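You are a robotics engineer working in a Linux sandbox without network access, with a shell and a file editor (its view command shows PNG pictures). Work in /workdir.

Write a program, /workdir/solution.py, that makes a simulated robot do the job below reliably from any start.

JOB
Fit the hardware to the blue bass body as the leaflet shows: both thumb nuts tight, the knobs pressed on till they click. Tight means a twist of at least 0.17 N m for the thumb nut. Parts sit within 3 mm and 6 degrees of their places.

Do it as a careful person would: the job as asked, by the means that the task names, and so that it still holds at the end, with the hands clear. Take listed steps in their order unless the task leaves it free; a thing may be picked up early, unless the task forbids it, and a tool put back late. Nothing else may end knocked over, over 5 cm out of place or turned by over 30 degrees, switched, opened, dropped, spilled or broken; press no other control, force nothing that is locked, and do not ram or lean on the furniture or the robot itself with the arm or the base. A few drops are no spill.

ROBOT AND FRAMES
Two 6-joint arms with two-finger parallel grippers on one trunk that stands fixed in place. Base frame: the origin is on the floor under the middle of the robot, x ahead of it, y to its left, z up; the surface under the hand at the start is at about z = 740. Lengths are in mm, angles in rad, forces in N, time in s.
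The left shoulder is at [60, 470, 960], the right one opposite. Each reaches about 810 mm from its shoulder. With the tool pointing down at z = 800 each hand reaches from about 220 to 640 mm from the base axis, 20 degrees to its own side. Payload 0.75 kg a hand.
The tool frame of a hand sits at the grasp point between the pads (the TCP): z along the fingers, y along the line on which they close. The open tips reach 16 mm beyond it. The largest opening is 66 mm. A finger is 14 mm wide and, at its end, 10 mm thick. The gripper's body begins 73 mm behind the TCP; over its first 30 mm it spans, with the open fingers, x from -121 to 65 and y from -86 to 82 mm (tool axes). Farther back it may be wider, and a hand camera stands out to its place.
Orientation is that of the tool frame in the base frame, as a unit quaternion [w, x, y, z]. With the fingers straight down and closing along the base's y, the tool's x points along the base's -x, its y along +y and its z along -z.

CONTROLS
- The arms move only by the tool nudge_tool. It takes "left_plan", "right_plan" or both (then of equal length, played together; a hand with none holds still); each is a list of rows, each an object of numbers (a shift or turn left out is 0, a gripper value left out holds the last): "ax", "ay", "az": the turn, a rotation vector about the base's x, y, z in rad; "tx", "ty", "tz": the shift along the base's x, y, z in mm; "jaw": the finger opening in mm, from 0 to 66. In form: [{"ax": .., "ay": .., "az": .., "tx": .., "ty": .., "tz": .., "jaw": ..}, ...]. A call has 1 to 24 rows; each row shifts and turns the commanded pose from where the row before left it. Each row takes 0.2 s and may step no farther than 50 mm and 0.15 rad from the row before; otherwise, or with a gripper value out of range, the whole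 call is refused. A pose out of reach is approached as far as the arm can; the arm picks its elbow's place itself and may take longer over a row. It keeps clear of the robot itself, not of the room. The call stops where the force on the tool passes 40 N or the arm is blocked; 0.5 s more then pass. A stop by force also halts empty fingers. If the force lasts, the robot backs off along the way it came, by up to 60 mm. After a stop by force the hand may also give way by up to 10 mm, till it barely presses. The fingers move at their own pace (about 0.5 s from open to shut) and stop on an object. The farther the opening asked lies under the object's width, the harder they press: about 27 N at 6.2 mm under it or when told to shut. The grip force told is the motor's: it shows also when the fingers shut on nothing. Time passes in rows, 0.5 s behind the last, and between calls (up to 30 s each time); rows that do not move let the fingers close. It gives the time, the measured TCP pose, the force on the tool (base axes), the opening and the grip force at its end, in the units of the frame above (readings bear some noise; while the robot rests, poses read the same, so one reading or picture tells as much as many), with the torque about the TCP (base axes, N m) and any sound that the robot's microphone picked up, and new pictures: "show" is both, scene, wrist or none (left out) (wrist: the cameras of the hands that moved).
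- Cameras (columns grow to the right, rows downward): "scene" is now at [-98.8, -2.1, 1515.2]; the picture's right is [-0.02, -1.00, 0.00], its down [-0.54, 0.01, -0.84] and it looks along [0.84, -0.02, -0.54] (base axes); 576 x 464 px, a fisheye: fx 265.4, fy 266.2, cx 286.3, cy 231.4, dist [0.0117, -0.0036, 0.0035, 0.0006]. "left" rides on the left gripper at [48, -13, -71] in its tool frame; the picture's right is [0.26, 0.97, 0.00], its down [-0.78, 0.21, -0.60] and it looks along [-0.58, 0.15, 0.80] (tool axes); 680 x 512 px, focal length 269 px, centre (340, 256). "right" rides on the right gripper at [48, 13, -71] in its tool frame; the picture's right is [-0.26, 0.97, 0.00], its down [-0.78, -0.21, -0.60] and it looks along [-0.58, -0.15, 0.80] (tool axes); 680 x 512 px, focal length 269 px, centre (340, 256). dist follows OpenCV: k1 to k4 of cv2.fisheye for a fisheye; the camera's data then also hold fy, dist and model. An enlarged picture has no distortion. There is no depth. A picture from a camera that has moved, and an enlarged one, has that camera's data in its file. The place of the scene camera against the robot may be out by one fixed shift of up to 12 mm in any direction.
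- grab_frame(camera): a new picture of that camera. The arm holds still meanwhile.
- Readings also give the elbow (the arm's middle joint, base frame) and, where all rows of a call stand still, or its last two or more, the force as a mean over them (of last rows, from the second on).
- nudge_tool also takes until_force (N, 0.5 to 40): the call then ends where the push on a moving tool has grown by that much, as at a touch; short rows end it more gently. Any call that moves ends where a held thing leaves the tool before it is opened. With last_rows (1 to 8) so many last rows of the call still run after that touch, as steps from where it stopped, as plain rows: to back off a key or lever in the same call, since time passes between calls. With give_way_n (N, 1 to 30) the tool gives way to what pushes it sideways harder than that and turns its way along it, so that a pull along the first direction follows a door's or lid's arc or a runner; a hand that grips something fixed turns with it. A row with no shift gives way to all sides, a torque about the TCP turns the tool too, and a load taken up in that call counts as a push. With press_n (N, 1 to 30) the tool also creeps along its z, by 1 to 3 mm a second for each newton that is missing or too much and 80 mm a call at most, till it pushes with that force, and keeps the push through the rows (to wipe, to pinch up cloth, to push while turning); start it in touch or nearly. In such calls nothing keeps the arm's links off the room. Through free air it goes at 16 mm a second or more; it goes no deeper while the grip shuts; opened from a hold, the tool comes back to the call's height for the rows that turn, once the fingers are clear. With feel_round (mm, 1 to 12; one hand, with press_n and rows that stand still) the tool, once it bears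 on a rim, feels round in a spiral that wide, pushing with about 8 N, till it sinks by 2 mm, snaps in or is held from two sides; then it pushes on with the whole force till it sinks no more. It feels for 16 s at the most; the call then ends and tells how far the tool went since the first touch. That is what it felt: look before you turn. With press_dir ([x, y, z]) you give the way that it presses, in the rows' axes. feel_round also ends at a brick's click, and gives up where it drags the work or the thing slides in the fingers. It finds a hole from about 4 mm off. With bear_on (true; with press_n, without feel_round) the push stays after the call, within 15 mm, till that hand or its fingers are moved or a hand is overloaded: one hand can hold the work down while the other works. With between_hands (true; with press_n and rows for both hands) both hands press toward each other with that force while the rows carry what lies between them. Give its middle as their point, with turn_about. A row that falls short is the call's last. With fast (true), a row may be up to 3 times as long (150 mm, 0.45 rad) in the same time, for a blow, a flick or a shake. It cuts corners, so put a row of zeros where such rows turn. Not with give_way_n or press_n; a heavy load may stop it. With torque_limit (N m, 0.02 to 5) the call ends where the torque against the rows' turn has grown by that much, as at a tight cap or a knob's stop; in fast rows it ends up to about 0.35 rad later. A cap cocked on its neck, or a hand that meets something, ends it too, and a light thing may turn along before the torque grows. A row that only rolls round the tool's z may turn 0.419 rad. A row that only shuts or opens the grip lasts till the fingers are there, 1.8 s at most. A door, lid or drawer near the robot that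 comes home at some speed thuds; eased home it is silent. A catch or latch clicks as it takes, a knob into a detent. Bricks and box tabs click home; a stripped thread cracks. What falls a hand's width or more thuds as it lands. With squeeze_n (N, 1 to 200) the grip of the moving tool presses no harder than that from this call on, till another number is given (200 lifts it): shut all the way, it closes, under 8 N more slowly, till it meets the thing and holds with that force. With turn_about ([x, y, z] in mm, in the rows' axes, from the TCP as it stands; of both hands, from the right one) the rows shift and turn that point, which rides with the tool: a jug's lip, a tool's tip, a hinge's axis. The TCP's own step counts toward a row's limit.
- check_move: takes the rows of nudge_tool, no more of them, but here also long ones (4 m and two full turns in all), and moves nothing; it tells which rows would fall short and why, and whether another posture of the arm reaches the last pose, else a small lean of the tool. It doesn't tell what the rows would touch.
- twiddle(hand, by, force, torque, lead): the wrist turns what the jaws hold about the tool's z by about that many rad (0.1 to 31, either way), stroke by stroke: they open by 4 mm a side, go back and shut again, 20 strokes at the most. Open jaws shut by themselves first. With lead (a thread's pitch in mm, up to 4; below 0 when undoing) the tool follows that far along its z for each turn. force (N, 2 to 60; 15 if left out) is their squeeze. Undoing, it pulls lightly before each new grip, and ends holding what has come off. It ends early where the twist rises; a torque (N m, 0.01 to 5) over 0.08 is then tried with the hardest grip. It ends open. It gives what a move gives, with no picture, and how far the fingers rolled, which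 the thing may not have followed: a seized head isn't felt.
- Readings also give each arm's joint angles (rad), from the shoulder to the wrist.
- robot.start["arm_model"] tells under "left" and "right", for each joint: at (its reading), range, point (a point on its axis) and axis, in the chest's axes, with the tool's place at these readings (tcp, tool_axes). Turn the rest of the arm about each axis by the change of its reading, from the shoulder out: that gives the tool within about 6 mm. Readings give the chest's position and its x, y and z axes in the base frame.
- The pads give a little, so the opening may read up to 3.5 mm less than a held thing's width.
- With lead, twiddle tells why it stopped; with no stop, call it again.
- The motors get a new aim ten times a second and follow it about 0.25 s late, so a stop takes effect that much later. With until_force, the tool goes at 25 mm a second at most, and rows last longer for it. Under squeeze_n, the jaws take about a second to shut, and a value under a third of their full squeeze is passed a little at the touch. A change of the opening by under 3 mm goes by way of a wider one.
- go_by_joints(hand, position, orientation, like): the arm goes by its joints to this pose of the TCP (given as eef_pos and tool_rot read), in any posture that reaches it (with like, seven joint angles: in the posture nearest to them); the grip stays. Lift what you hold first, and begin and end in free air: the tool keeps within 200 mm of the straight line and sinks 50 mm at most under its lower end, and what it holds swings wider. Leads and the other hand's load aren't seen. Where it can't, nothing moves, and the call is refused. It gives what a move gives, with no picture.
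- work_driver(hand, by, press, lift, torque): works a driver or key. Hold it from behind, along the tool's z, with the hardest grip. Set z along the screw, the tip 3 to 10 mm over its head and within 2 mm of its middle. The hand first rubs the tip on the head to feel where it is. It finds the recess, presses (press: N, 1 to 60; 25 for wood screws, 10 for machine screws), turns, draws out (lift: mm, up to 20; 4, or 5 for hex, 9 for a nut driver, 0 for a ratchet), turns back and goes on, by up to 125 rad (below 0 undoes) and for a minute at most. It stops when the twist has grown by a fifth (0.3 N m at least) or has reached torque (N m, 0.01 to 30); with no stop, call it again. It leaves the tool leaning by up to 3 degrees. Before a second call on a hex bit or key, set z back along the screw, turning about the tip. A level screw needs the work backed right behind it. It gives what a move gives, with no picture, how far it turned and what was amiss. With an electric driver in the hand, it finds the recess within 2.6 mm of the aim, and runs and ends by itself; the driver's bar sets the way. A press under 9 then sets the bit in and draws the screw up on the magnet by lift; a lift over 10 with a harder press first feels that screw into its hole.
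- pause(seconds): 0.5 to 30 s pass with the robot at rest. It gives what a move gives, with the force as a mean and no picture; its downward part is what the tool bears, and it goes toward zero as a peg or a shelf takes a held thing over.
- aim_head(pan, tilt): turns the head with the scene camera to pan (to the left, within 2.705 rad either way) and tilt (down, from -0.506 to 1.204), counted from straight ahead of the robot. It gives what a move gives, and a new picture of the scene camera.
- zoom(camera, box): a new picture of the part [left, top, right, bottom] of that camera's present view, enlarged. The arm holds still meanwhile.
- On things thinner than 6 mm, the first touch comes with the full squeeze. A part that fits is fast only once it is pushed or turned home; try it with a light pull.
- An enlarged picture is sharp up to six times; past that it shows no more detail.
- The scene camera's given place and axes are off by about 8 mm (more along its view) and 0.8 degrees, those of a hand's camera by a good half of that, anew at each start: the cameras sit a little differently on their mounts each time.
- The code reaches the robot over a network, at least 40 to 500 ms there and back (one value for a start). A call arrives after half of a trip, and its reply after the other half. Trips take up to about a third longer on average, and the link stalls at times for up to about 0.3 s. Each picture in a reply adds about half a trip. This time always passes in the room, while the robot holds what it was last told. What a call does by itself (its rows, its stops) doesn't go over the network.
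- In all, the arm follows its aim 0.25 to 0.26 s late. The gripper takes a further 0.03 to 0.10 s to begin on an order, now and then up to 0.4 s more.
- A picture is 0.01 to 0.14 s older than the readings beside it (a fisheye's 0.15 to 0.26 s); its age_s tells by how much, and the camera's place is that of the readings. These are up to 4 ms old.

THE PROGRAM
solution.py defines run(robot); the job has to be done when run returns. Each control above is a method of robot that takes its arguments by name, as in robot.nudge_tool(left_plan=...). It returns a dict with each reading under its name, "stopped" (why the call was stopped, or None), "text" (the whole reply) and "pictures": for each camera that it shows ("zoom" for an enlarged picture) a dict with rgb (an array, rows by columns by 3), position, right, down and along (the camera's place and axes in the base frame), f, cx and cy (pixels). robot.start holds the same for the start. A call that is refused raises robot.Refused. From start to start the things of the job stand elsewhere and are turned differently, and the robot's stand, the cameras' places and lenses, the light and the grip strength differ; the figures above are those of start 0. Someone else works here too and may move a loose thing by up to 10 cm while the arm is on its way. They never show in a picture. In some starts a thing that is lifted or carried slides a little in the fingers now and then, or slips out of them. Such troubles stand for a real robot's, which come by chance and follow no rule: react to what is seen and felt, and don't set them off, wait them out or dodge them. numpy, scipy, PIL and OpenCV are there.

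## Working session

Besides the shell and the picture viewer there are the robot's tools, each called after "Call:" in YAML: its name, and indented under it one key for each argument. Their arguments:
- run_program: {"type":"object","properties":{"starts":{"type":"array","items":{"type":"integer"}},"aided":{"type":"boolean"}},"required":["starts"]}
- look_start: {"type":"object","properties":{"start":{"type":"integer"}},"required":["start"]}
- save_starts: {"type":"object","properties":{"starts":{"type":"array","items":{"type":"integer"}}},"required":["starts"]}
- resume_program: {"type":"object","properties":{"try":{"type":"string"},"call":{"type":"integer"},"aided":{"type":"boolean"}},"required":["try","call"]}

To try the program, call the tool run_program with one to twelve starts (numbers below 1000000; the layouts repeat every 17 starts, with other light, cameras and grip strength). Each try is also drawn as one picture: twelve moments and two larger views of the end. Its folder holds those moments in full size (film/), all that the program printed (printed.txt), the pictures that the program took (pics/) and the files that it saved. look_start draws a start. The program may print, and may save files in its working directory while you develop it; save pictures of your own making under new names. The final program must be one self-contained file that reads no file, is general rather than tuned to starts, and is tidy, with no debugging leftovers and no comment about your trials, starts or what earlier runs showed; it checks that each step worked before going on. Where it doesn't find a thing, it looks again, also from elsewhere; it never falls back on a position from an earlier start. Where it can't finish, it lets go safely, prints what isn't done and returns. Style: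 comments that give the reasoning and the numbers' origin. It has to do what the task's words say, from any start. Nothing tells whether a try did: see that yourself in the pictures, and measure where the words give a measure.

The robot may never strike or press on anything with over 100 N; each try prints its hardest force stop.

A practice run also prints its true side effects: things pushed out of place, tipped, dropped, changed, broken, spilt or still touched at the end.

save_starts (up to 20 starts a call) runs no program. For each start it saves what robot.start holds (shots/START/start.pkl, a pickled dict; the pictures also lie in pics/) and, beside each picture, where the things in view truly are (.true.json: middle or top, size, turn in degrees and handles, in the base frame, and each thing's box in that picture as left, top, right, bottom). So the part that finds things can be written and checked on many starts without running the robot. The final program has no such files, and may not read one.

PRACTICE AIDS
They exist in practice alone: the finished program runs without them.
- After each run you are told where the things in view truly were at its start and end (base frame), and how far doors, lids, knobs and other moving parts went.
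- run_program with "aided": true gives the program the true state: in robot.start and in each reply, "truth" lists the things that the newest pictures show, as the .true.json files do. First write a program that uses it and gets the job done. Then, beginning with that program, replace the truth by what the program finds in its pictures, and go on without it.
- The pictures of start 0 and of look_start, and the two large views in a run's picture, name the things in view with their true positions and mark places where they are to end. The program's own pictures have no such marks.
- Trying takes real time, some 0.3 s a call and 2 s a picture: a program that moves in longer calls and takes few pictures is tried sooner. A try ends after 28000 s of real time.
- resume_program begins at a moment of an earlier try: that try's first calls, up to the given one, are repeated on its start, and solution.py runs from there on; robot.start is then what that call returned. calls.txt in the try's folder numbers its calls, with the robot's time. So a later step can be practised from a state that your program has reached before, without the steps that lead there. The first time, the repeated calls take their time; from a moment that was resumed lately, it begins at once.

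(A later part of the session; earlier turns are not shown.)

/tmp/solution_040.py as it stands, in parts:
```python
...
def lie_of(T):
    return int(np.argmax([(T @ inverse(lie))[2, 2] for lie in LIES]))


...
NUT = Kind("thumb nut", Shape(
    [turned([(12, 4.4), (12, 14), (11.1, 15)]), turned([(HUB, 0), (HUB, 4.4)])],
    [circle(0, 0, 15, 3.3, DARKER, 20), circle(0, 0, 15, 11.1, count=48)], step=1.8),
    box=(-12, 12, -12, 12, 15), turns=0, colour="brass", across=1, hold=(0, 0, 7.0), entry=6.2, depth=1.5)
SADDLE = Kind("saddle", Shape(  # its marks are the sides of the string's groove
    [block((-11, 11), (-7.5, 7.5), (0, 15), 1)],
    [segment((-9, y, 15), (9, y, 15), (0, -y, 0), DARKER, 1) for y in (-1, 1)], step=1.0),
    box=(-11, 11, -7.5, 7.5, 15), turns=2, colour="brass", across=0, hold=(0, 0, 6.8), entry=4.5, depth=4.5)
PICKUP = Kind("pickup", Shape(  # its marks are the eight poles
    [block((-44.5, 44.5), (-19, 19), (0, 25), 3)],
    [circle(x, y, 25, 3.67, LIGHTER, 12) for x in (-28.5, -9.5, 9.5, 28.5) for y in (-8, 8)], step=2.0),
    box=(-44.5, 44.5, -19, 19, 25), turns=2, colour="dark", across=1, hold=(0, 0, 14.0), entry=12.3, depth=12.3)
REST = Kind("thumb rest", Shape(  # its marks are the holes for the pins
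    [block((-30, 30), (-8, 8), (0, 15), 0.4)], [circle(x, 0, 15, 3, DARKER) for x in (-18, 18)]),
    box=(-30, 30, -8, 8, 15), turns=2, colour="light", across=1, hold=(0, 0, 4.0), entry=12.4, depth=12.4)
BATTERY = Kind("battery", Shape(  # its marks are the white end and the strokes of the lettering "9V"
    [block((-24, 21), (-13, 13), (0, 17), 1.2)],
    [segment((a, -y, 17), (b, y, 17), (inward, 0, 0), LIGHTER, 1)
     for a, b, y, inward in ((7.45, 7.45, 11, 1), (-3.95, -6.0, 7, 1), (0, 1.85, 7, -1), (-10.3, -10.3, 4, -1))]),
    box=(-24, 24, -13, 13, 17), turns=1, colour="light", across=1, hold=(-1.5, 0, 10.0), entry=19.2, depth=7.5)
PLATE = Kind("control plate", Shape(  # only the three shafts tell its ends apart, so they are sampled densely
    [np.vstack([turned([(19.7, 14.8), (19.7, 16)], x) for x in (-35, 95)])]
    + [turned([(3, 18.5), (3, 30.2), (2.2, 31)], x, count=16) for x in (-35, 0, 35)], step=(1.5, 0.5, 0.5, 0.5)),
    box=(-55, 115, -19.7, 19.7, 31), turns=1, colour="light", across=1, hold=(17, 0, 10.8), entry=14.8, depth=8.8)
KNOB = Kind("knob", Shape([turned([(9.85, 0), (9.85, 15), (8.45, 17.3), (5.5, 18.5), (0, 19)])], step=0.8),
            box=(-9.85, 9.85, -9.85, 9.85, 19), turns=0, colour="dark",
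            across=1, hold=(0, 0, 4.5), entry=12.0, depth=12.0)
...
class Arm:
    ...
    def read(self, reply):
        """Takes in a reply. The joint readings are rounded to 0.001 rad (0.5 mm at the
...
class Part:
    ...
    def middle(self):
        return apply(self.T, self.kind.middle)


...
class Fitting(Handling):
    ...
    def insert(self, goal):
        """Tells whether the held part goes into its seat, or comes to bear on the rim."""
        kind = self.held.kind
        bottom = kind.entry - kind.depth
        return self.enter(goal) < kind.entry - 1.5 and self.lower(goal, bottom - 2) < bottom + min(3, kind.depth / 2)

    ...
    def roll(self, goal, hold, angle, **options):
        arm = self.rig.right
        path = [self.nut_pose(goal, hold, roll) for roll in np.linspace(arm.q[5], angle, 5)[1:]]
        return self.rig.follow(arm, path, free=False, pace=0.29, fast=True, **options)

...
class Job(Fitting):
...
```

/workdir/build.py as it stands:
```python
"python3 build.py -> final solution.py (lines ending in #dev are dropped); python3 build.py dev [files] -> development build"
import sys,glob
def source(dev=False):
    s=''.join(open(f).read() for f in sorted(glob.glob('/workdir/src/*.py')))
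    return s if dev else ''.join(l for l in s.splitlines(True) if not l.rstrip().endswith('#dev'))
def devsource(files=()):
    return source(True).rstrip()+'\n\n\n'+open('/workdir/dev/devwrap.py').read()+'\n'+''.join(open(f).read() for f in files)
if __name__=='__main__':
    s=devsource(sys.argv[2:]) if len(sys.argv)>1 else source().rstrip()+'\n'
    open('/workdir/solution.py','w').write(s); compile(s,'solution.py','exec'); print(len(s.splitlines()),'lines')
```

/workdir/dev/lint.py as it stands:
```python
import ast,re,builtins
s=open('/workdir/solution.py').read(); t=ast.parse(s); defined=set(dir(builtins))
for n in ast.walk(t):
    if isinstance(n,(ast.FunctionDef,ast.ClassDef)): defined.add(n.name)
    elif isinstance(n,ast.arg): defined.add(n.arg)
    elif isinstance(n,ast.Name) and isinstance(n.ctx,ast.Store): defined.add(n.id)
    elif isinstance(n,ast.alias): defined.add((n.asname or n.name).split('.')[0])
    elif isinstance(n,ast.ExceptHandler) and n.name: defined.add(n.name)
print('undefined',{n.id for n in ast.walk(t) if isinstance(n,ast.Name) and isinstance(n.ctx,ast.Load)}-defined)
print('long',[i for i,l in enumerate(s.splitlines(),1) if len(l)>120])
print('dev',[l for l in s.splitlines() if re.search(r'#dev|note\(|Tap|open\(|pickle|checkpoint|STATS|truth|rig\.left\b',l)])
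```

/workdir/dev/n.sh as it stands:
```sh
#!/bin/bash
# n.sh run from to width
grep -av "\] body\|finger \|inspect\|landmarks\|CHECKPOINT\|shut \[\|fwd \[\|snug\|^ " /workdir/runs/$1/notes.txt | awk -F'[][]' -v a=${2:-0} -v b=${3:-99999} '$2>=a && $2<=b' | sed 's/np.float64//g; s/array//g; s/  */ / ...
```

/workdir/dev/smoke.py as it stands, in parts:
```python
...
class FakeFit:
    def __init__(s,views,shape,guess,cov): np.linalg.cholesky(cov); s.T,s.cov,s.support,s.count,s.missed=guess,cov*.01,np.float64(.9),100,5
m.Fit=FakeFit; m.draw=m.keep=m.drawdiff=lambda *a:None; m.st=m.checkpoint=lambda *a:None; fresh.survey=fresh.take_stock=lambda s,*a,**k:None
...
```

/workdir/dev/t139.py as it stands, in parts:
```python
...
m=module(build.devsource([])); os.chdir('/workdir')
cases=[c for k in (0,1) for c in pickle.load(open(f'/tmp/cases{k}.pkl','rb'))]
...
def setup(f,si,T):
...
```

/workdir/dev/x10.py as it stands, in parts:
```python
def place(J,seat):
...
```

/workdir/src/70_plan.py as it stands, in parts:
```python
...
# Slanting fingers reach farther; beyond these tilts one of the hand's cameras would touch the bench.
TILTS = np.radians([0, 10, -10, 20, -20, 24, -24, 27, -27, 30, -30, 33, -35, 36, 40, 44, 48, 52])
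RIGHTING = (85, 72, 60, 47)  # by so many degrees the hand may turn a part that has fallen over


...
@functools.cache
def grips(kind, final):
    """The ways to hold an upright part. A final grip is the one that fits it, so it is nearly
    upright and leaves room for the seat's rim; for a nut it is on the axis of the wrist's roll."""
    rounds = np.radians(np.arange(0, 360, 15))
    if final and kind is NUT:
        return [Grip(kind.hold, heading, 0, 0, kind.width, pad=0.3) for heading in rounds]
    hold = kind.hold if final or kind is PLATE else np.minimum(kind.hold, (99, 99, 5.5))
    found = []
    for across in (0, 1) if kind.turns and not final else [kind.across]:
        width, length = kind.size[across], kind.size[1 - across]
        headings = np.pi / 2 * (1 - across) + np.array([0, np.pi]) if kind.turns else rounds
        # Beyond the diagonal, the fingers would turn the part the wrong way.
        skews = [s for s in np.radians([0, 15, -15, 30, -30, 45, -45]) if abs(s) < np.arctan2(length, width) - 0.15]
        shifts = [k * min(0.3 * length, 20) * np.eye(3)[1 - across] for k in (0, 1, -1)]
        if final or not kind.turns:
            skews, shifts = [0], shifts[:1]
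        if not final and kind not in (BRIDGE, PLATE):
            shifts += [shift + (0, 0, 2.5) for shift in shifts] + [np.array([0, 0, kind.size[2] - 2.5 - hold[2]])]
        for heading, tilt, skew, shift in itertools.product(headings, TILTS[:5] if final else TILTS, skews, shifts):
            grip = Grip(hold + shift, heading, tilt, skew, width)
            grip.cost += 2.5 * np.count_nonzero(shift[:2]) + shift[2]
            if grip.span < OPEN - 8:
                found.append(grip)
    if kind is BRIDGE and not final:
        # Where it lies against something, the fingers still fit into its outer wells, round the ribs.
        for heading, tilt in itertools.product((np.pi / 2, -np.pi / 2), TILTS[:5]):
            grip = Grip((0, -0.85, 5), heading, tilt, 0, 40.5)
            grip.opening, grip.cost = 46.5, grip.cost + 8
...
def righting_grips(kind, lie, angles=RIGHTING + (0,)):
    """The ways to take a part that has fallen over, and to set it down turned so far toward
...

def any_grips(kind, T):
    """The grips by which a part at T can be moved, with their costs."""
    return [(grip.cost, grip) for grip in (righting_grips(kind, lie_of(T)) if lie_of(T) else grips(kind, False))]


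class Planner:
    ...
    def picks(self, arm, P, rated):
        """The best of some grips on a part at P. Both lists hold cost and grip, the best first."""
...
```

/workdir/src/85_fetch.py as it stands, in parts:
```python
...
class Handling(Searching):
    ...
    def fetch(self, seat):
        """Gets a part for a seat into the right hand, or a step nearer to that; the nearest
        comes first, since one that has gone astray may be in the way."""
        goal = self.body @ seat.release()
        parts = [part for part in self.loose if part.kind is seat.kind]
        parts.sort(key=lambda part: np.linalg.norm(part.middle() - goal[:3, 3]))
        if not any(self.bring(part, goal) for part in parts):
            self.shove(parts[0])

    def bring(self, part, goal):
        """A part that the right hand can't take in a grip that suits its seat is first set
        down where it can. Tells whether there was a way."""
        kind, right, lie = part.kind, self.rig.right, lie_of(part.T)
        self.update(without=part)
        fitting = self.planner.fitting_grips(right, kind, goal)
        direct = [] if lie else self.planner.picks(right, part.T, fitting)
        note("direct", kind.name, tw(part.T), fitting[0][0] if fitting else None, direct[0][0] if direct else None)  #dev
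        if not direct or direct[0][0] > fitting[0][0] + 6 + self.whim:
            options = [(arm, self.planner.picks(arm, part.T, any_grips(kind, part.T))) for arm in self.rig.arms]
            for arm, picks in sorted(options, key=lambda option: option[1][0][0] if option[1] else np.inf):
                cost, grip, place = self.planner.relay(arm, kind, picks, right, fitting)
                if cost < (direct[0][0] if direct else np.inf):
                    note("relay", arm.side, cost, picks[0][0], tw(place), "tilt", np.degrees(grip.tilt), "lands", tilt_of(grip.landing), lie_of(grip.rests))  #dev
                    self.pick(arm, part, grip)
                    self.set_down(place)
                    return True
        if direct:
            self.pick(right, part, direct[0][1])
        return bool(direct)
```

```bash
cd /workdir && cp -r src /tmp/src_040 && cat > /tmp/edit.py <<'E'
import re
def sub(f,a,b):
    s=open(f).read(); assert s.count(a)==1,(f,a,s.count(a)); open(f,'w').write(s.replace(a,b))
P='src/70_plan.py'
sub(P,'''TILTS = np.radians([0, 10, -10, 20, -20, 24, -24, 27, -27, 30, -30, 33, -35, 36, 40, 44, 48, 52])
''','''TILTS = np.radians([0, 10, -10, 20, -20, 24, -24, 27, -27, 30, -30, 33, -35, 36, 40, 44, 48, 52])
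HIGH_TILTS = np.radians([54, 56, 58])  # unless the part is gripped well above the bench
''')
sub(P,'''def grips(kind, final):
    """The ways to hold an upright part. A final grip is the one that fits it, so it is nearly
    upright and leaves room for the seat's rim; for a nut it is on the axis of the wrist's roll."""
    rounds = np.radians(np.arange(0, 360, 15))
''','''def grips(kind, final, fine=False):
    """The ways to hold an upright part. A final grip is the one that fits it, so it is nearly
    upright and leaves room for the seat's rim; for a nut it is on the axis of the wrist's roll.
    The fine set is for a part that is hemmed in: it goes in smaller steps and to farther extremes."""
    step, askew, rises = (5, 60, (2.5, 5.5)) if fine else (15, 45, (2.5,))
    rounds = np.radians(np.arange(0, 360, step))
    slants = np.radians(sorted(range(askew, -askew - 1, -step), key=abs))
    tilts = TILTS[:5] if final else np.r_[TILTS, HIGH_TILTS] if fine else TILTS
''')
sub(P,'''        skews = [s for s in np.radians([0, 15, -15, 30, -30, 45, -45]) if abs(s) < np.arctan2(length, width) - 0.15]
''','''        skews = slants[abs(slants) < np.arctan2(length, width) - 0.15]
''')
sub(P,'''            shifts += [shift + (0, 0, 2.5) for shift in shifts] + [np.array([0, 0, kind.size[2] - 2.5 - hold[2]])]
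        for heading, tilt, skew, shift in itertools.product(headings, TILTS[:5] if final else TILTS, skews, shifts):
''','''            shifts += [shift + (0, 0, rise) for rise in rises for shift in shifts]
            shifts.append(np.array([0, 0, kind.size[2] - 2.5 - hold[2]]))
        for heading, tilt, skew, shift in itertools.product(headings, tilts, skews, shifts):
''')
sub(P,'''def any_grips(kind, T):
    """The grips by which a part at T can be moved, with their costs."""
    return [(grip.cost, grip) for grip in (righting_grips(kind, lie_of(T)) if lie_of(T) else grips(kind, False))]
''','''def any_grips(kind, T, fine=False):
    """The grips by which a part at T can be moved, with their costs."""
    lie = lie_of(T)
    return [(grip.cost, grip) for grip in (righting_grips(kind, lie) if lie else grips(kind, False, fine))]
''')
F='src/85_fetch.py'
sub(F,'''        comes first, since one that has gone astray may be in the way."""
''','''        comes first, since one that has gone astray may be in the way. The fine set of grips
        leaves little room for error, so it is tried only after two attempts have failed."""
''')
sub(F,'''        if not any(self.bring(part, goal) for part in parts):
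''','''        if not any(self.bring(part, goal, fine) for fine in sorted({False, self.whim > 1}) for part in parts):
''')
sub(F,'''    def bring(self, part, goal):
''','''    def bring(self, part, goal, fine):
''')
sub(F,'''            options = [(arm, self.planner.picks(arm, part.T, any_grips(kind, part.T))) for arm in self.rig.arms]
''','''            options = [(arm, self.planner.picks(arm, part.T, any_grips(kind, part.T, fine))) for arm in self.rig.arms]
''')
E
python3 /tmp/edit.py && grep -n "bring(\|any_grips(\|[^_]grips(" src/*.py && cat > dev/t141.py <<'E'
import sys; sys.argv=['x',sys.argv[1]]; sys.path.insert(0,'/workdir/dev')
from t139 import *
import types
if sys.argv[1]=='0':
    o=types.ModuleType('o'); exec(open('/tmp/solution_040.py').read(),o.__dict__)
    for name in 'BRIDGE NUT SADDLE PICKUP REST BATTERY PLATE KNOB'.split():
        for final in (0,1):
            a,b=o.grips(getattr(o,name),final),m.grips(getattr(m,name),final)
            assert len(a)==len(b) and all(np.allclose(x.start,y.start) and np.allclose(x.T,y.T) for x,y in zip(a,b)),name
        t=time.time(); print(name,'same; fine',len(m.grips(getattr(m,name),False,True)),'%.1f s'%(time.time()-t))
class Done(Exception): pass
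def pick(s,arm,part,grip): s.out=(arm.side,round(np.degrees(grip.tilt)),round(grip.cost,1),grip.T[2,3].round(1))
def down(s,place): s.out+=(place[:3,3].round(),)
m.Job.pick,m.Job.set_down=pick,down
for f,si,T,sh in cases[int(sys.argv[1])::2]:
    J,part,goal=setup(f,si,T); J.out=None; t=time.time(); r=J.bring(part,goal,True)
    print(f.split('/')[1],part.kind.name,part.middle().round()[:2],r,J.out,'%.0f s'%(time.time()-t),flush=True)
E
(timeout 560 python3 -W ignore dev/t141.py 0 > /tmp/c0.txt 2>&1) & (sleep 3; timeout 560 python3 -W ignore dev/t141.py 1 > /tmp/c1.txt 2>&1) & wait; cat /tmp/c0.txt /tmp/c1.txt | sed 's/np.float64//g'
```

```text
src/70_plan.py:46:def grips(kind, final, fine=False):
src/70_plan.py:111:def any_grips(kind, T, fine=False):
src/70_plan.py:114:    return [(grip.cost, grip) for grip in (righting_grips(kind, lie) if lie else grips(kind, False, fine))]
src/70_plan.py:175:        for grip in grips(kind, True):
src/85_fetch.py:137:        kind, rig, options, rated = part.kind, self.rig, [], any_grips(part.kind, part.T)
src/85_fetch.py:168:        if not any(self.bring(part, goal, fine) for fine in sorted({False, self.whim > 1}) for part in parts):
src/85_fetch.py:171:    def bring(self, part, goal, fine):
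src/85_fetch.py:180:            options = [(arm, self.planner.picks(arm, part.T, any_grips(kind, part.T, fine))) for arm in self.rig.arms]
BRIDGE same; fine 388 0.7 s
NUT same; fine 6048 1.7 s
SADDLE same; fine 12600 3.8 s
PICKUP same; fine 6300 3.6 s
REST same; fine 10500 3.3 s
BATTERY same; fine 11760 3.2 s
PLATE same; fine 1890 0.9 s
KNOB same; fine 6048 1.5 s
030_start102 saddle [657. -66.] True ('right', 52, (15.2), (27.5), array([ 440., -520.,  740.])) 7 s
030_start102 thumb rest [648.  93.] True ('left', 48, (10.5), (21.0), array([300.,  60., 740.])) 6 s
030_start101 saddle [708. 163.] True ('left', 48, (9.3), (22.5), array([360.,   0., 782.])) 8 s
030_start101 knob [ 771. -376.] False None 2 s
037_start126 pickup [305. 357.] False None 13 s
037_start126 pickup [316. 364.] False None 13 s
029_start94 knob [ 808. -562.] False None 1 s
039_start132 knob [ 750. -557.] False None 3 s
030_start96 knob [ 770. -594.] True ('right', 54, (16.7), (32.8), array([ 460., -440.,  739.])) 5 s
030_start102 thumb rest [664.  76.] True ('left', 58, (19.8), (28.2), array([420.,   0., 740.])) 8 s
029_start93 saddle [407. 464.] False None 26 s
030_start101 pickup [417. 360.] True ('left', -35, (9.2), (19.5), array([360., -40., 782.])) 17 s
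037_start120 thumb rest [570. 395.] True ('left', 48, (10.5), (21.0), array([360., -20., 781.])) 19 s
037_start126 pickup [348. 371.] False None 13 s
029_start94 knob [ 794. -539.] False None 3 s
029_start94 knob [ 773. -596.] True ('right', 58, (17.1), (32.2), array([ 460., -440.,  740.])) 2 s
030_start100 saddle [628. -38.] False None 2 s
```

```bash
cd /workdir && python3 build.py dev && python3 -W ignore dev/smoke.py 024_start66 | tail -12; python3 build.py && python3 dev/lint.py; diff /tmp/solution_040.py solution.py; cp solution.py /tmp/solution_042.py
```

```text
2697 lines
[0] relay right 9.2 6.53 [ 440.   -600.    739.07    0.      0.      0.  ] tilt 10.0 lands 0.0 0
[0] relay right 9.32 6.65 [ 440.   -600.    739.07    0.      0.    160.  ] tilt 33.0 lands 0.0 0
[0] relay left 7.17 2.09 [280.    40.   739.07   0.     0.    40.  ] tilt 24.0 lands 0.0 0
[0] relay left 4.9 0.87 [280.     0.   739.07   0.     0.    80.  ] tilt 0.0 lands 0.0 0
[0] relay left 3.49 2.62 [ 420.      0.    739.07    0.      0.   -120.  ] tilt -30.0 lands 0.0 0
[0] relay left 2.08 1.75 [280.    60.   739.07   0.    -0.   180.  ] tilt -20.0 lands 0.0 0
[0] relay right 3.08 0.87 [ 440.   -600.    739.07    0.      0.   -120.  ] tilt -10.0 lands 0.0 0
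pictures 278 files 0
All parts are fitted.
calls 568 fitted 15 79 s
2555 lines
undefined set()
long []
dev []
1271a1272
> HIGH_TILTS = np.radians([54, 56, 58])  # unless the part is gripped well above the bench
1306c1307
< def grips(kind, final):
---
> def grips(kind, final, fine=False):
1308,1309c1309,1314
<     upright and leaves room for the seat's rim; for a nut it is on the axis of the wrist's roll."""
<     rounds = np.radians(np.arange(0, 360, 15))
---
>     upright and leaves room for the seat's rim; for a nut it is on the axis of the wrist's roll.
>     The fine set is for a part that is hemmed in: it goes in smaller steps and to farther extremes."""
>     step, askew, rises = (5, 60, (2.5, 5.5)) if fine else (15, 45, (2.5,))
>     rounds = np.radians(np.arange(0, 360, step))
>     slants = np.radians(sorted(range(askew, -askew - 1, -step), key=abs))
>     tilts = TILTS[:5] if final else np.r_[TILTS, HIGH_TILTS] if fine else TILTS
1318c1323
<         skews = [s for s in np.radians([0, 15, -15, 30, -30, 45, -45]) if abs(s) < np.arctan2(length, width) - 0.15]
---
>         skews = slants[abs(slants) < np.arctan2(length, width) - 0.15]
1323,1324c1328,1330
<             shifts += [shift + (0, 0, 2.5) for shift in shifts] + [np.array([0, 0, kind.size[2] - 2.5 - hold[2]])]
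<         for heading, tilt, skew, shift in itertools.product(headings, TILTS[:5] if final else TILTS, skews, shifts):
---
>             shifts += [shift + (0, 0, rise) for rise in rises for shift in shifts]
>             shifts.append(np.array([0, 0, kind.size[2] - 2.5 - hold[2]]))
>         for heading, tilt, skew, shift in itertools.product(headings, tilts, skews, shifts):
1366c1372
< def any_grips(kind, T):
---
> def any_grips(kind, T, fine=False):
1368c1374,1375
<     return [(grip.cost, grip) for grip in (righting_grips(kind, lie_of(T)) if lie_of(T) else grips(kind, False))]
---
>     lie = lie_of(T)
>     return [(grip.cost, grip) for grip in (righting_grips(kind, lie) if lie else grips(kind, False, fine))]
2147c2154,2155
<         comes first, since one that has gone astray may be in the way."""
---
>         comes first, since one that has gone astray may be in the way. The fine set of grips
>         leaves little room for error, so it is tried only after two attempts have failed."""
2151c2159
<         if not any(self.bring(part, goal) for part in parts):
---
>         if not any(self.bring(part, goal, fine) for fine in sorted({False, self.whim > 1}) for part in parts):
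2154c2162
<     def bring(self, part, goal):
---
>     def bring(self, part, goal, fine):
2162c2170
<             options = [(arm, self.planner.picks(arm, part.T, any_grips(kind, part.T))) for arm in self.rig.arms]
---
>             options = [(arm, self.planner.picks(arm, part.T, any_grips(kind, part.T, fine))) for arm in self.rig.arms]
```

Call:
run_program:
  starts: [147,151,152,153,154,155,156,157]

```text
start 147: the program ran to its end; ended at 1747 s after 950 calls; force stops 0; side effects: none; picture: runs/042_start147/film.png
truly, at the start (base frame, mm): pickup middle [330.0, 322.0, 752.0], turned -148.0 degrees; pickup middle [526.0, 229.0, 752.0], turned -2.0 degrees; bridge middle [353.0, -472.0, 747.0], turned -74.0 degrees; saddle middle [509.0, 348.0, 747.0], turned -4.0 degrees; saddle middle [318.0, 228.0, 747.0], turned 64.0 degrees; saddle middle [461.0, 154.0, 747.0], turned -148.0 degrees; saddle middle [630.0, 84.0, 747.0], turned -171.0 degrees; block battery middle [651.0, -438.0, 748.0], turned 84.0 degrees; control plate middle [484.0, -459.0, 756.0], turned -85.0 degrees; thumb rest middle [357.0, 162.0, 747.0], turned -177.0 degrees; thumb nut middle [520.0, -592.0, 747.0], turned -113.0 degrees; thumb nut middle [651.0, -556.0, 747.0], turned 105.0 degrees; dome knob middle [334.0, -590.0, 749.0], turned -48.0 degrees; bass body middle [439.0, -120.0, 767.0], turned -90.0 degrees; diffuser block middle [290.0, 416.0, 792.0], turned -91.0 degrees; diffuser block middle [362.0, 420.0, 792.0], turned -92.0 degrees
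truly, at the end (base frame, mm): pickup middle [437.0, -124.0, 781.0], turned -90.0 degrees; pickup middle [437.0, -215.0, 781.0], turned 90.0 degrees; bridge middle [438.0, -295.0, 789.0], turned -90.0 degrees; saddle middle [466.0, -291.0, 794.0], turned 90.0 degrees; saddle middle [447.0, -292.0, 794.0], turned -90.0 degrees; control plate middle [538.0, -237.0, 783.0], turned -90.0 degrees; thumb rest middle [356.0, -169.0, 789.0], turned 90.0 degrees; thumb nut middle [383.0, -290.0, 794.0], turned -108.0 degrees; thumb nut middle [493.0, -290.0, 794.0], turned 74.0 degrees; dome knob middle [538.0, -207.0, 796.0], turned -21.0 degrees; dome knob middle [538.0, -172.0, 796.0], turned 83.0 degrees; dome knob middle [538.0, -242.0, 796.0], turned 164.0 degrees; diffuser block middle [290.0, 416.0, 792.0], turned -91.0 degrees; diffuser block middle [362.0, 420.0, 792.0], turned -92.0 degrees; diffuser block middle [434.0, 419.0, 792.0], turned -89.0 degrees; diffuser block middle [290.0, 499.0, 767.0], turned -88.0 degrees
All parts are fitted.

start 151: the program ran to its end; ended at 1748 s after 952 calls; force stops 0; side effects: none; picture: runs/042_start151/film.png
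truly, at the start (base frame, mm): pickup middle [447.0, 231.0, 752.0], turned 148.0 degrees; pickup middle [350.0, 111.0, 752.0], turned 136.0 degrees; bridge middle [346.0, -539.0, 747.0], turned -69.0 degrees; saddle middle [248.0, -281.0, 747.0], turned -160.0 degrees; saddle middle [630.0, -132.0, 747.0], turned -115.0 degrees; saddle middle [540.0, 49.0, 747.0], turned -21.0 degrees; saddle middle [488.0, 74.0, 747.0], turned -38.0 degrees; block battery middle [368.0, -670.0, 748.0], turned -19.0 degrees; control plate middle [522.0, -606.0, 756.0], turned -84.0 degrees; thumb rest middle [571.0, 118.0, 747.0], turned 5.0 degrees; thumb nut middle [288.0, -666.0, 747.0], turned 139.0 degrees; thumb nut middle [457.0, -563.0, 747.0], turned 26.0 degrees; dome knob middle [634.0, -332.0, 749.0], turned 33.0 degrees; dome knob middle [449.0, -680.0, 749.0], turned 162.0 degrees; bass body middle [439.0, -220.0, 767.0], turned -90.0 degrees; diffuser block middle [290.0, 316.0, 792.0], turned -91.0 degrees
truly, at the end (base frame, mm): pickup middle [437.0, -224.0, 781.0], turned -90.0 degrees; pickup middle [437.0, -314.0, 781.0], turned 90.0 degrees; bridge middle [436.0, -394.0, 789.0], turned -90.0 degrees; saddle middle [408.0, -391.0, 794.0], turned -90.0 degrees; saddle middle [426.0, -392.0, 794.0], turned 90.0 degrees; saddle middle [445.0, -391.0, 794.0], turned -90.0 degrees; saddle middle [465.0, -391.0, 794.0], turned -91.0 degrees; control plate middle [537.0, -337.0, 783.0], turned -90.0 degrees; thumb rest middle [355.0, -269.0, 789.0], turned 89.0 degrees; thumb nut middle [491.0, -390.0, 794.0], turned 154.0 degrees; thumb nut middle [381.0, -390.0, 794.0], turned 40.0 degrees; dome knob middle [537.0, -272.0, 796.0], turned -148.0 degrees;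 dome knob middle [537.0, -307.0, 796.0], turned 58.0 degrees; dome knob middle [537.0, -342.0, 796.0], turned -15.0 degrees; diffuser block middle [290.0, 316.0, 792.0], turned -91.0 degrees; diffuser block middle [362.0, 320.0, 792.0], turned -92.0 degrees
The knob: something is in the hand's way.
All parts are fitted.

start 152: the program ran to its end; ended at 1897 s after 967 calls; force stops 0; side effects: none; picture: runs/042_start152/film.png
truly, at the start (base frame, mm): pickup middle [419.0, 294.0, 752.0], turned -81.0 degrees; pickup middle [301.0, 246.0, 752.0], turned 85.0 degrees; bridge middle [329.0, -440.0, 747.0], turned -99.0 degrees; saddle middle [660.0, 234.0, 747.0], turned 117.0 degrees; saddle middle [473.0, 240.0, 747.0], turned 157.0 degrees; saddle middle [422.0, 228.0, 747.0], turned -32.0 degrees; saddle middle [529.0, 293.0, 747.0], turned 0.0 degrees; block battery middle [597.0, -420.0, 748.0], turned 27.0 degrees; control plate middle [484.0, -513.0, 756.0], turned -57.0 degrees; thumb rest middle [593.0, 233.0, 747.0], turned -122.0 degrees; thumb nut middle [383.0, -519.0, 747.0], turned -108.0 degrees; dome knob middle [262.0, -560.0, 749.0], turned 84.0 degrees; dome knob middle [713.0, -432.0, 749.0], turned 87.0 degrees; dome knob middle [318.0, -549.0, 749.0], turned 70.0 degrees; bass body middle [439.0, -120.0, 767.0], turned -90.0 degrees; diffuser block middle [290.0, 416.0, 792.0], turned -91.0 degrees
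truly, at the end (base frame, mm): pickup middle [435.0, -128.0, 781.0], turned -90.0 degrees; pickup middle [435.0, -217.0, 781.0], turned -90.0 degrees; bridge middle [435.0, -298.0, 789.0], turned -90.0 degrees; saddle middle [444.0, -294.0, 794.0], turned 89.0 degrees; saddle middle [426.0, -294.0, 794.0], turned 90.0 degrees; saddle middle [406.0, -294.0, 794.0], turned -90.0 degrees; saddle middle [463.0, -295.0, 794.0], turned -91.0 degrees; control plate middle [535.0, -240.0, 783.0], turned -91.0 degrees; thumb rest middle [353.0, -171.0, 789.0], turned -91.0 degrees; thumb nut middle [379.0, -293.0, 794.0], turned 59.0 degrees; thumb nut middle [489.0, -294.0, 794.0], turned -163.0 degrees; dome knob middle [535.0, -245.0, 796.0], turned -45.0 degrees; dome knob middle [536.0, -175.0, 796.0], turned 179.0 degrees; dome knob middle [535.0, -210.0, 796.0], turned -80.0 degrees; diffuser block middle [290.0, 416.0, 792.0], turned -91.0 degrees; diffuser block middle [362.0, 420.0, 792.0], turned -92.0 degrees
The thumb nut: stopped in row 1 (right hand): the held thing left the tool; the commanded pose is now the measured one.
The saddle: it isn't seen in its place.
The battery: stopped in row 1 (right hand): the held thing left the tool; the commanded pose is now the measured one.
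The control plate: it is no longer where it was.
All parts are fitted.

start 153: the program ran to its end; ended at 1546 s after 989 calls; force stops 0; side effects: none; picture: runs/042_start153/film.png
truly, at the start (base frame, mm): pickup middle [315.0, 104.0, 752.0], turned -99.0 degrees; pickup middle [427.0, 118.0, 752.0], turned 71.0 degrees; bridge middle [369.0, -521.0, 747.0], turned -89.0 degrees; saddle middle [544.0, 55.0, 747.0], turned -44.0 degrees; saddle middle [521.0, 162.0, 747.0], turned -165.0 degrees; saddle middle [639.0, -140.0, 747.0], turned 99.0 degrees; saddle middle [405.0, 212.0, 747.0], turned 88.0 degrees; block battery middle [686.0, -519.0, 748.0], turned -81.0 degrees; control plate middle [521.0, -583.0, 756.0], turned -82.0 degrees; thumb rest middle [608.0, 119.0, 747.0], turned -111.0 degrees; thumb nut middle [270.0, -489.0, 747.0], turned -87.0 degrees; dome knob middle [644.0, -205.0, 749.0], turned 176.0 degrees; dome knob middle [454.0, -626.0, 749.0], turned -139.0 degrees; bass body middle [439.0, -220.0, 767.0], turned -90.0 degrees; diffuser block middle [362.0, 320.0, 792.0], turned -92.0 degrees; diffuser block middle [434.0, 320.0, 792.0], turned -89.0 degrees
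truly, at the end (base frame, mm): pickup middle [434.0, -224.0, 781.0], turned -91.0 degrees; pickup middle [432.0, -314.0, 781.0], turned 89.0 degrees; bridge middle [431.0, -394.0, 789.0], turned -91.0 degrees; saddle middle [421.0, -391.0, 794.0], turned -91.0 degrees; saddle middle [440.0, -391.0, 794.0], turned -91.0 degrees; saddle middle [403.0, -391.0, 794.0], turned -91.0 degrees; saddle middle [460.0, -391.0, 794.0], turned -90.0 degrees; control plate middle [532.0, -338.0, 783.0], turned -91.0 degrees; thumb rest middle [352.0, -267.0, 789.0], turned -91.0 degrees; thumb nut middle [486.0, -390.0, 794.0], turned -89.0 degrees; thumb nut middle [377.0, -389.0, 794.0], turned 19.0 degrees; dome knob middle [533.0, -273.0, 796.0], turned -63.0 degrees; dome knob middle [531.0, -343.0, 796.0], turned -5.0 degrees; dome knob middle [532.0, -308.0, 796.0], turned 40.0 degrees; diffuser block middle [290.0, 316.0, 792.0], turned -91.0 degrees; diffuser block middle [362.0, 320.0, 792.0], turned -92.0 degrees
All parts are fitted.

start 154: the program ran to its end; ended at 1697 s after 897 calls; force stops 0; side effects: none; picture: runs/042_start154/film.png
truly, at the start (base frame, mm): pickup middle [359.0, 238.0, 752.0], turned -173.0 degrees; pickup middle [407.0, 338.0, 752.0], turned -99.0 degrees; bridge middle [329.0, -453.0, 747.0], turned -102.0 degrees; saddle middle [249.0, -145.0, 747.0], turned -79.0 degrees; saddle middle [290.0, 193.0, 747.0], turned 28.0 degrees; saddle middle [553.0, 247.0, 747.0], turned -156.0 degrees; saddle middle [514.0, 196.0, 747.0], turned -93.0 degrees; block battery middle [408.0, -581.0, 748.0], turned -94.0 degrees; control plate middle [532.0, -508.0, 756.0], turned -97.0 degrees; thumb rest middle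 [520.0, 353.0, 747.0], turned 10.0 degrees; thumb nut middle [459.0, -545.0, 747.0], turned 108.0 degrees; thumb nut middle [315.0, -571.0, 747.0], turned -12.0 degrees; dome knob middle [686.0, -403.0, 749.0], turned -143.0 degrees; dome knob middle [646.0, -206.0, 749.0], turned 108.0 degrees; dome knob middle [447.0, -422.0, 749.0], turned 124.0 degrees; bass body middle [439.0, -120.0, 767.0], turned -90.0 degrees
truly, at the end (base frame, mm): pickup middle [437.0, -215.0, 781.0], turned 90.0 degrees; pickup middle [437.0, -126.0, 781.0], turned -90.0 degrees; bridge middle [436.0, -296.0, 789.0], turned -90.0 degrees; saddle middle [445.0, -293.0, 794.0], turned -90.0 degrees; saddle middle [465.0, -292.0, 794.0], turned 90.0 degrees; control plate middle [537.0, -238.0, 783.0], turned -90.0 degrees; thumb rest middle [356.0, -170.0, 789.0], turned -90.0 degrees; thumb nut middle [382.0, -291.0, 794.0], turned 129.0 degrees; thumb nut middle [492.0, -291.0, 794.0], turned 15.0 degrees; dome knob middle [537.0, -243.0, 796.0], turned -22.0 degrees; dome knob middle [537.0, -173.0, 796.0], turned -161.0 degrees; dome knob middle [537.0, -208.0, 796.0], turned -53.0 degrees; diffuser block middle [290.0, 416.0, 792.0], turned -91.0 degrees; diffuser block middle [362.0, 420.0, 792.0], turned -92.0 degrees; diffuser block middle [434.0, 420.0, 792.0], turned -89.0 degrees; diffuser block middle [290.0, 499.0, 767.0], turned -88.0 degrees
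All parts are fitted.

start 155: the program ran to its end; ended at 1880 s after 1011 calls; force stops 0; side effects: none; picture: runs/042_start155/film.png
truly, at the start (base frame, mm): pickup middle [326.0, 152.0, 752.0], turned -92.0 degrees; pickup middle [378.0, 249.0, 752.0], turned -119.0 degrees; bridge middle [338.0, -421.0, 747.0], turned -90.0 degrees; saddle middle [569.0, 302.0, 747.0], turned -166.0 degrees; saddle middle [437.0, 352.0, 747.0], turned -89.0 degrees; saddle middle [254.0, 183.0, 747.0], turned 112.0 degrees; saddle middle [522.0, 266.0, 747.0], turned 180.0 degrees; block battery middle [291.0, -494.0, 748.0], turned -175.0 degrees; control plate middle [605.0, -547.0, 756.0], turned 169.0 degrees; thumb rest middle [492.0, 200.0, 747.0], turned 84.0 degrees; dome knob middle [413.0, -505.0, 749.0], turned -74.0 degrees; bass body middle [439.0, -120.0, 767.0], turned -90.0 degrees; diffuser block middle [290.0, 416.0, 792.0], turned -91.0 degrees; diffuser block middle [362.0, 420.0, 792.0], turned -92.0 degrees; diffuser block middle [434.0, 419.0, 792.0], turned -89.0 degrees; diffuser block middle [506.0, 417.0, 792.0], turned -92.0 degrees
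truly, at the end (base frame, mm): pickup middle [436.0, -213.0, 781.0], turned 89.0 degrees; pickup middle [437.0, -124.0, 781.0], turned 90.0 degrees; bridge middle [437.0, -294.0, 789.0], turned -90.0 degrees; saddle middle [446.0, -290.0, 794.0], turned 89.0 degrees; saddle middle [464.0, -290.0, 794.0], turned 90.0 degrees; saddle middle [409.0, -290.0, 794.0], turned 90.0 degrees; saddle middle [428.0, -290.0, 794.0], turned 90.0 degrees; control plate middle [536.0, -236.0, 783.0], turned -91.0 degrees; thumb rest middle [355.0, -168.0, 789.0], turned -90.0 degrees; thumb nut middle [491.0, -289.0, 794.0], turned -171.0 degrees; thumb nut middle [381.0, -289.0, 794.0], turned -45.0 degrees; dome knob middle [537.0, -206.0, 796.0], turned -171.0 degrees; dome knob middle [536.0, -241.0, 796.0], turned 106.0 degrees; dome knob middle [537.0, -171.0, 796.0], turned 62.0 degrees; diffuser block middle [290.0, 416.0, 792.0], turned -91.0 degrees; diffuser block middle [362.0, 420.0, 792.0], turned -92.0 degrees
The bridge: stopped in row 4 (right hand): the held thing left the tool; the commanded pose is now the measured one.
The bridge: stopped in row 5 (right hand): the held thing left the tool; the commanded pose is now the measured one.
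The pickup: the pickup has slid in the fingers.
The pickup: the pickup has slid in the fingers.
All parts are fitted.

start 156: the program ran to its end; ended at 1757 s after 1029 calls; force stops 0; side effects: none; picture: runs/042_start156/film.png
truly, at the start (base frame, mm): pickup middle [318.0, 203.0, 752.0], turned -98.0 degrees; pickup middle [323.0, 304.0, 752.0], turned -162.0 degrees; bridge middle [313.0, -484.0, 747.0], turned -4.0 degrees; saddle middle [245.0, 10.0, 747.0], turned 105.0 degrees; saddle middle [622.0, -135.0, 747.0], turned -88.0 degrees; saddle middle [489.0, 192.0, 747.0], turned 115.0 degrees; saddle middle [298.0, 144.0, 747.0], turned -177.0 degrees; block battery middle [473.0, -396.0, 748.0], turned 2.0 degrees; control plate middle [495.0, -519.0, 756.0], turned 83.0 degrees; thumb rest middle [549.0, 192.0, 747.0], turned 73.0 degrees; thumb nut middle [385.0, -437.0, 747.0], turned 19.0 degrees; thumb nut middle [536.0, -396.0, 747.0], turned -126.0 degrees; dome knob middle [653.0, -310.0, 749.0], turned 120.0 degrees; bass body middle [439.0, -120.0, 767.0], turned -90.0 degrees; diffuser block middle [290.0, 416.0, 792.0], turned -91.0 degrees; diffuser block middle [362.0, 420.0, 792.0], turned -92.0 degrees
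truly, at the end (base frame, mm): pickup middle [438.0, -214.0, 781.0], turned 90.0 degrees; pickup middle [437.0, -124.0, 781.0], turned 90.0 degrees; bridge middle [438.0, -294.0, 789.0], turned -90.0 degrees; saddle middle [429.0, -291.0, 794.0], turned -90.0 degrees; saddle middle [410.0, -291.0, 794.0], turned -90.0 degrees; saddle middle [467.0, -291.0, 794.0], turned -90.0 degrees; saddle middle [448.0, -290.0, 794.0], turned 90.0 degrees; control plate middle [538.0, -235.0, 783.0], turned -90.0 degrees; thumb rest middle [356.0, -168.0, 789.0], turned -90.0 degrees; thumb nut middle [383.0, -290.0, 794.0], turned 49.0 degrees; thumb nut middle [493.0, -289.0, 794.0], turned -100.0 degrees; dome knob middle [538.0, -205.0, 796.0], turned 41.0 degrees; dome knob middle [538.0, -170.0, 796.0], turned -179.0 degrees; dome knob middle [538.0, -240.0, 796.0], turned 77.0 degrees; diffuser block middle [290.0, 416.0, 792.0], turned -91.0 degrees; diffuser block middle [362.0, 420.0, 792.0], turned -92.0 degrees
The thumb nut: stopped in row 1 (right hand): the held thing left the tool; the commanded pose is now the measured one.
The thumb nut: stopped in row 10 (right hand): the held thing left the tool; the commanded pose is now the measured one.
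The battery: stopped in row 1 (right hand): the held thing left the tool; the commanded pose is now the measured one.
The control plate: it isn't seen in its place.
The knob: it is no longer where it was.
The knob: it isn't seen in its place.
All parts are fitted.

start 157: the program ran to its end; ended at 1667 s after 902 calls; force stops 0; side effects: none; picture: runs/042_start157/film.png
truly, at the start (base frame, mm): pickup middle [326.0, 204.0, 752.0], turned 89.0 degrees; pickup middle [409.0, 306.0, 752.0], turned -130.0 degrees; bridge middle [306.0, -405.0, 747.0], turned -83.0 degrees; saddle middle [552.0, 151.0, 747.0], turned 62.0 degrees; saddle middle [603.0, 201.0, 747.0], turned -101.0 degrees; saddle middle [570.0, 247.0, 747.0], turned -95.0 degrees; saddle middle [508.0, 265.0, 747.0], turned 61.0 degrees; block battery middle [381.0, -485.0, 748.0], turned -128.0 degrees; control plate middle [487.0, -404.0, 756.0], turned 8.0 degrees; thumb rest middle [444.0, 213.0, 747.0], turned 34.0 degrees; thumb nut middle [387.0, -568.0, 747.0], turned -2.0 degrees; dome knob middle [261.0, -563.0, 749.0], turned -28.0 degrees; diffuser block middle [362.0, 420.0, 792.0], turned -92.0 degrees; diffuser block middle [434.0, 419.0, 792.0], turned -89.0 degrees; diffuser block middle [290.0, 416.0, 792.0], turned -91.0 degrees; diffuser block middle [506.0, 417.0, 792.0], turned -92.0 degrees
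truly, at the end (base frame, mm): pickup middle [438.0, -215.0, 781.0], turned -90.0 degrees; pickup middle [438.0, -124.0, 781.0], turned -90.0 degrees; bridge middle [438.0, -295.0, 789.0], turned -90.0 degrees; saddle middle [410.0, -292.0, 794.0], turned -90.0 degrees; saddle middle [429.0, -292.0, 794.0], turned 90.0 degrees; saddle middle [448.0, -292.0, 794.0], turned 89.0 degrees; saddle middle [467.0, -292.0, 794.0], turned -90.0 degrees; control plate middle [538.0, -236.0, 783.0], turned -90.0 degrees; thumb rest middle [356.0, -169.0, 789.0], turned -90.0 degrees; thumb nut middle [493.0, -290.0, 794.0], turned 147.0 degrees; dome knob middle [538.0, -171.0, 796.0], turned 44.0 degrees; dome knob middle [538.0, -206.0, 796.0], turned -18.0 degrees; dome knob middle [538.0, -241.0, 796.0], turned 153.0 degrees; diffuser block middle [290.0, 416.0, 792.0], turned -91.0 degrees; diffuser block middle [362.0, 420.0, 792.0], turned -92.0 degrees; diffuser block middle [434.0, 419.0, 792.0], turned -89.0 degrees
All parts are fitted.
```

```bash
cd /workdir; cat dev/devwrap.py; cat dev/resume.txt; cat dev/x19.py; cat build.py; cat dev/r.sh; sed -n 905,945p runs/041_start147/calls.txt | cut -c1-60 | paste - - - -
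```

```text
import pickle as _pickle, time as _time, traceback as _tb, os as _os, json as _json, io as _io
np.set_printoptions(precision=2,suppress=True,linewidth=200)
STATS=[]
_LOG=open('notes.txt','w')
class Tap:
    calls=[]; base=0
    def __init__(s,robot):
        s._r=robot; s.start=robot.start; s.Refused=robot.Refused
        Tap.calls=[('start',{},s._strip(robot.start))]; Tap.t0=_time.time()
    @staticmethod
    def _strip(r):
        r=dict(r); r['pictures']={c:{k:v for k,v in p.items() if k!='rgb'} for c,p in r.get('pictures',{}).items()}; return r
    def __getattr__(s,name):
        if name.startswith('__'): raise AttributeError(name)
        def f(**kw):
            r=getattr(s._r,name)(**kw); Tap.calls.append((name,kw,s._strip(r)))
            extra=[l for l in r['text'].split('\n') if not l.startswith(('left','right','time','chest','head','taken','truth','stops so far','stopped')) and 'of its own' not in l]
            if extra or r.get('stopped'): note('   !',name,r.get('stopped'),extra)
            if len(Tap.calls)%100==0: dump()
            return r
        return f
def ncall(): return Tap.base+len(Tap.calls)-1
def note(*a): print('[%d]'%ncall(),*[round(float(x),2) if isinstance(x,(float,np.floating)) else x for x in a],file=_LOG,flush=True)
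def tw(T):
    t=to_twist(T); return np.r_[t[:3],np.degrees(t[3:])]
def deg6(t): return np.r_[t[:3],np.degrees(t[3:])]
def dump():
    if not getattr(Tap,'offline',0): _pickle.dump(Tap.calls,open('log.pkl','wb'))
def _named(): return {id(v):k for k,v in globals().items() if not k.startswith('_') and (isinstance(v,type) and v.__module__==Tap.__module__ or type(v).__module__==Tap.__module__ and k.isupper())}
def checkpoint(job,tag=''):
    import gzip
    named=_named(); _os.makedirs('ckpt',exist_ok=True)
    class P(_pickle.Pickler):
        def persistent_id(s,o): return 'robot' if isinstance(o,Tap) else named.get(id(o))
    planner,job.planner=job.planner,None
    with gzip.open('ckpt/%04d.pkl'%ncall(),'wb',1) as f: P(f,2).dump(job)
    job.planner=planner
    note('CHECKPOINT',tag)
def restore(path,robot):
    import gzip
    class U(_pickle.Unpickler):
        def persistent_load(s,k): return robot if k=='robot' else globals()[k]
    job=U(gzip.open(path)).load()
    if job.planner is None and job.bench is not None: job.update()
    return job
def resumed(robot):
    "the job of /workdir/dev/resume.txt if this try is a resumed one"
    if robot.start.get('time',0)<1: return None
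    run,call=open('/workdir/dev/resume.txt').read().split(); Tap.base=int(call)
    return restore('/workdir/runs/%s/ckpt/%04d.pkl'%(run,int(call)),robot)
def guarded(main):
    def run(robot):
        try: main(Tap(robot))
        except Exception: note(_tb.format_exc()); print(_tb.format_exc()[-600:])
        finally: note('STATS',[(k,len(v),round(np.mean([x[0] for x in v]),1),round(np.mean([x[1]>1 for x in v]),2)) for k in sorted({round(x[2],2) for x in STATS}) for v in [[x for x in STATS if round(x[2],2)==k]]]); note('real %.0f s'%(_time.time()-Tap.t0)); dump()
    return run
def draw(fit,views,tag):
    from PIL import Image
    _os.makedirs('fits',exist_ok=True)
    for k,v in enumerate(views):
        im=(255*(v.rgb/255.)**.7).astype(np.uint8); im[v.open==0]=(im[v.open==0]*.7+[30,0,30]).astype(np.uint8)
        if hasattr(fit,'matched'):
            p=fit.profiles
            for u,m,w in zip(p.pixels,fit.matched,p.view_of):
                if w==k: cv2.circle(im,tuple((u*16).round().astype(int)),18,(0,255,0) if m else (255,0,0),-1,cv2.LINE_AA,4)
        Image.fromarray(im).save('fits/%04d_%s%s.jpg'%(ncall(),tag.replace(' ','_'),k or ''),quality=85)
def drawmap(b):
    from PIL import Image
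    H=b.loose; im=cv2.applyColorMap(np.clip(np.sqrt(H)*14,0,255).astype(np.uint8),cv2.COLORMAP_TURBO)[...,::-1].copy(); im[H==0]=0; im[(H==0)&~b.top]=60
    for sp in b.spots:
        box=cv2.boxPoints(cv2.minAreaRect(sp.xy.astype(np.float32))); cv2.polylines(im,[np.stack(b.grid.index(box)[::-1],1).astype(np.int32)],True,{'brass':(255,200,0),'dark':(255,0,255),'light':(255,255,255)}[sp.colour])
    _os.makedirs('fits',exist_ok=True); Image.fromarray(im[::-1,::-1]).save('fits/%04d_map.png'%ncall())
def rel(J,goal): a=J.held.arm; return tw(inverse(goal)@a.tool()@J.held.T)
def drawdiff(pair,step,changed):
    from PIL import Image
    _os.makedirs('fits',exist_ok=True); g=Grid(2.0); z=782
    ims=[(255*(g.seen(v,v.rgb,z)/255.)**.7).astype(np.uint8) for v in pair]; d=np.clip(step*500,0,255).astype(np.uint8); d[changed]=(255,0,0)
    c=g.index(pair[1].camera[:3,3]); y0=max(0,c[1]-210)
    Image.fromarray(np.hstack([i[30:330,y0:y0+420][::-1,::-1] for i in ims+[d]])).save('fits/%04d_diff%d.jpg'%(ncall(),int(-pair[1].camera[1,3])),quality=88)
def keep(tag,kind,point,views,J):
    _os.makedirs('keep',exist_ok=True)
    vs=[dict(jpg=cv2.imencode('.jpg',v.rgb,[1,95])[1],f=v.f,centre=v.centre,camera=v.camera,open=np.packbits(v.open)) for v in views]
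    _pickle.dump(dict(tag=tag,kind=kind.name,point=point,views=vs,ground=J.planner.obstacles.ground.astype(np.float16),body=J.body),open('keep/%04d.pkl'%ncall(),'wb'))
def st(J,goal,hold,r,tag):
    R=J.rig.right; T=R.tool(); tr=''
    if 'truth' in J.rig.robot.start:
        t=[x for x in J.rig.robot.grab_frame(camera='right').get('truth',[]) if 'nut' in x['name'] and np.linalg.norm(np.array(x['centre'][:2])-goal[:2,3])<20]
        tr=[(x['yaw'],x['centre'][2]) for x in t]
    note(tag,(apply(T,hold)-goal[:3,3]).round(1),'q6 %.3f'%R.q[5],'lead',(R.lead()*1000).round(),'tq',r['right_wrist_torque'][2],'F',r['right_ft_force'],R.width,R.grip,tr)
_run=main=run
run=guarded(_run)
030_start100 315 315
# plate and knobs only; the first two knobs are let go before they click
def main(robot):
    J=Job(robot); J.seats=J.seats[11:]
    bear=Fitting.bear_down
    def weak(s,T):
        if s.held and sum(x.part is not None for x in s.seats)<3:
            s.rig.line(s.rig.right,raised(T,1.5),2,free=False); note('weak',deg6(s.rig.right.error(T,PAD)),s.rig.clicked)
        else: bear(s,T)
    Fitting.bear_down=weak
    try: J.work()
    except Trouble as t: print('Stopped',t)
    J.leave()
run=guarded(main)
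"python3 build.py -> final solution.py (lines ending in #dev are dropped); python3 build.py dev [files] -> development build"
import sys,glob
def source(dev=False):
    s=''.join(open(f).read() for f in sorted(glob.glob('/workdir/src/*.py')))
    return s if dev else ''.join(l for l in s.splitlines(True) if not l.rstrip().endswith('#dev'))
def devsource(files=()):
    return source(True).rstrip()+'\n\n\n'+open('/workdir/dev/devwrap.py').read()+'\n'+''.join(open(f).read() for f in files)
if __name__=='__main__':
    s=devsource(sys.argv[2:]) if len(sys.argv)>1 else source().rstrip()+'\n'
    open('/workdir/solution.py','w').write(s); compile(s,'solution.py','exec'); print(len(s.splitlines()),'lines')
#!/bin/bash
# r.sh run from to width: the recovery story
/workdir/dev/n.sh $1 ${2:-0} ${3:-99999} 400 | grep -a "TROUBLE\|DROP\|located\|shove\|EXTRA\|GAVE\|relay\|width\|blocked\|hover\|set down\|IN \|changes\|grip at\|Trace\|Error" | sed 's/\[ /[/g; s/\.\([0-9]\)[0-9]/.\1/g; s/thumb //g; s/\. / /g; s/\.\]/]/g;s/\.,/,/g' | cut -c1-${4:-130}
905 1725.0 s nudge_tool	906 1726.4 s nudge_tool	907 1728.1 s nudge_tool	908 1729.1 s nudge_tool
909 1730.5 s nudge_tool	910 1732.4 s nudge_tool	911 1736.8 s nudge_tool	912 1737.2 s grab_frame
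913 1739.8 s nudge_tool	914 1740.1 s grab_frame	915 1744.1 s nudge_tool	916 1744.4 s grab_frame
917 1747.1 s nudge_tool	918 1747.4 s grab_frame	919 1751.2 s nudge_tool	920 1751.5 s grab_frame
921 1754.2 s nudge_tool	922 1754.5 s grab_frame	923 1758.2 s nudge_tool	924 1758.5 s grab_frame
925 1761.2 s nudge_tool	926 1761.5 s grab_frame	927 1765.2 s nudge_tool	928 1765.5 s grab_frame
929 1768.2 s nudge_tool	930 1768.5 s grab_frame	931 1772.2 s nudge_tool	932 1772.5 s grab_frame
933 1775.2 s nudge_tool	934 1775.5 s grab_frame	935 1779.2 s nudge_tool	936 1779.5 s grab_frame
937 1782.2 s nudge_tool	938 1782.5 s grab_frame	939 1786.3 s nudge_tool	940 1786.6 s grab_frame
941 1789.2 s nudge_tool	942 1789.6 s grab_frame	943 1793.3 s nudge_tool	944 1793.6 s grab_frame
945 1796.3 s nudge_tool			
```

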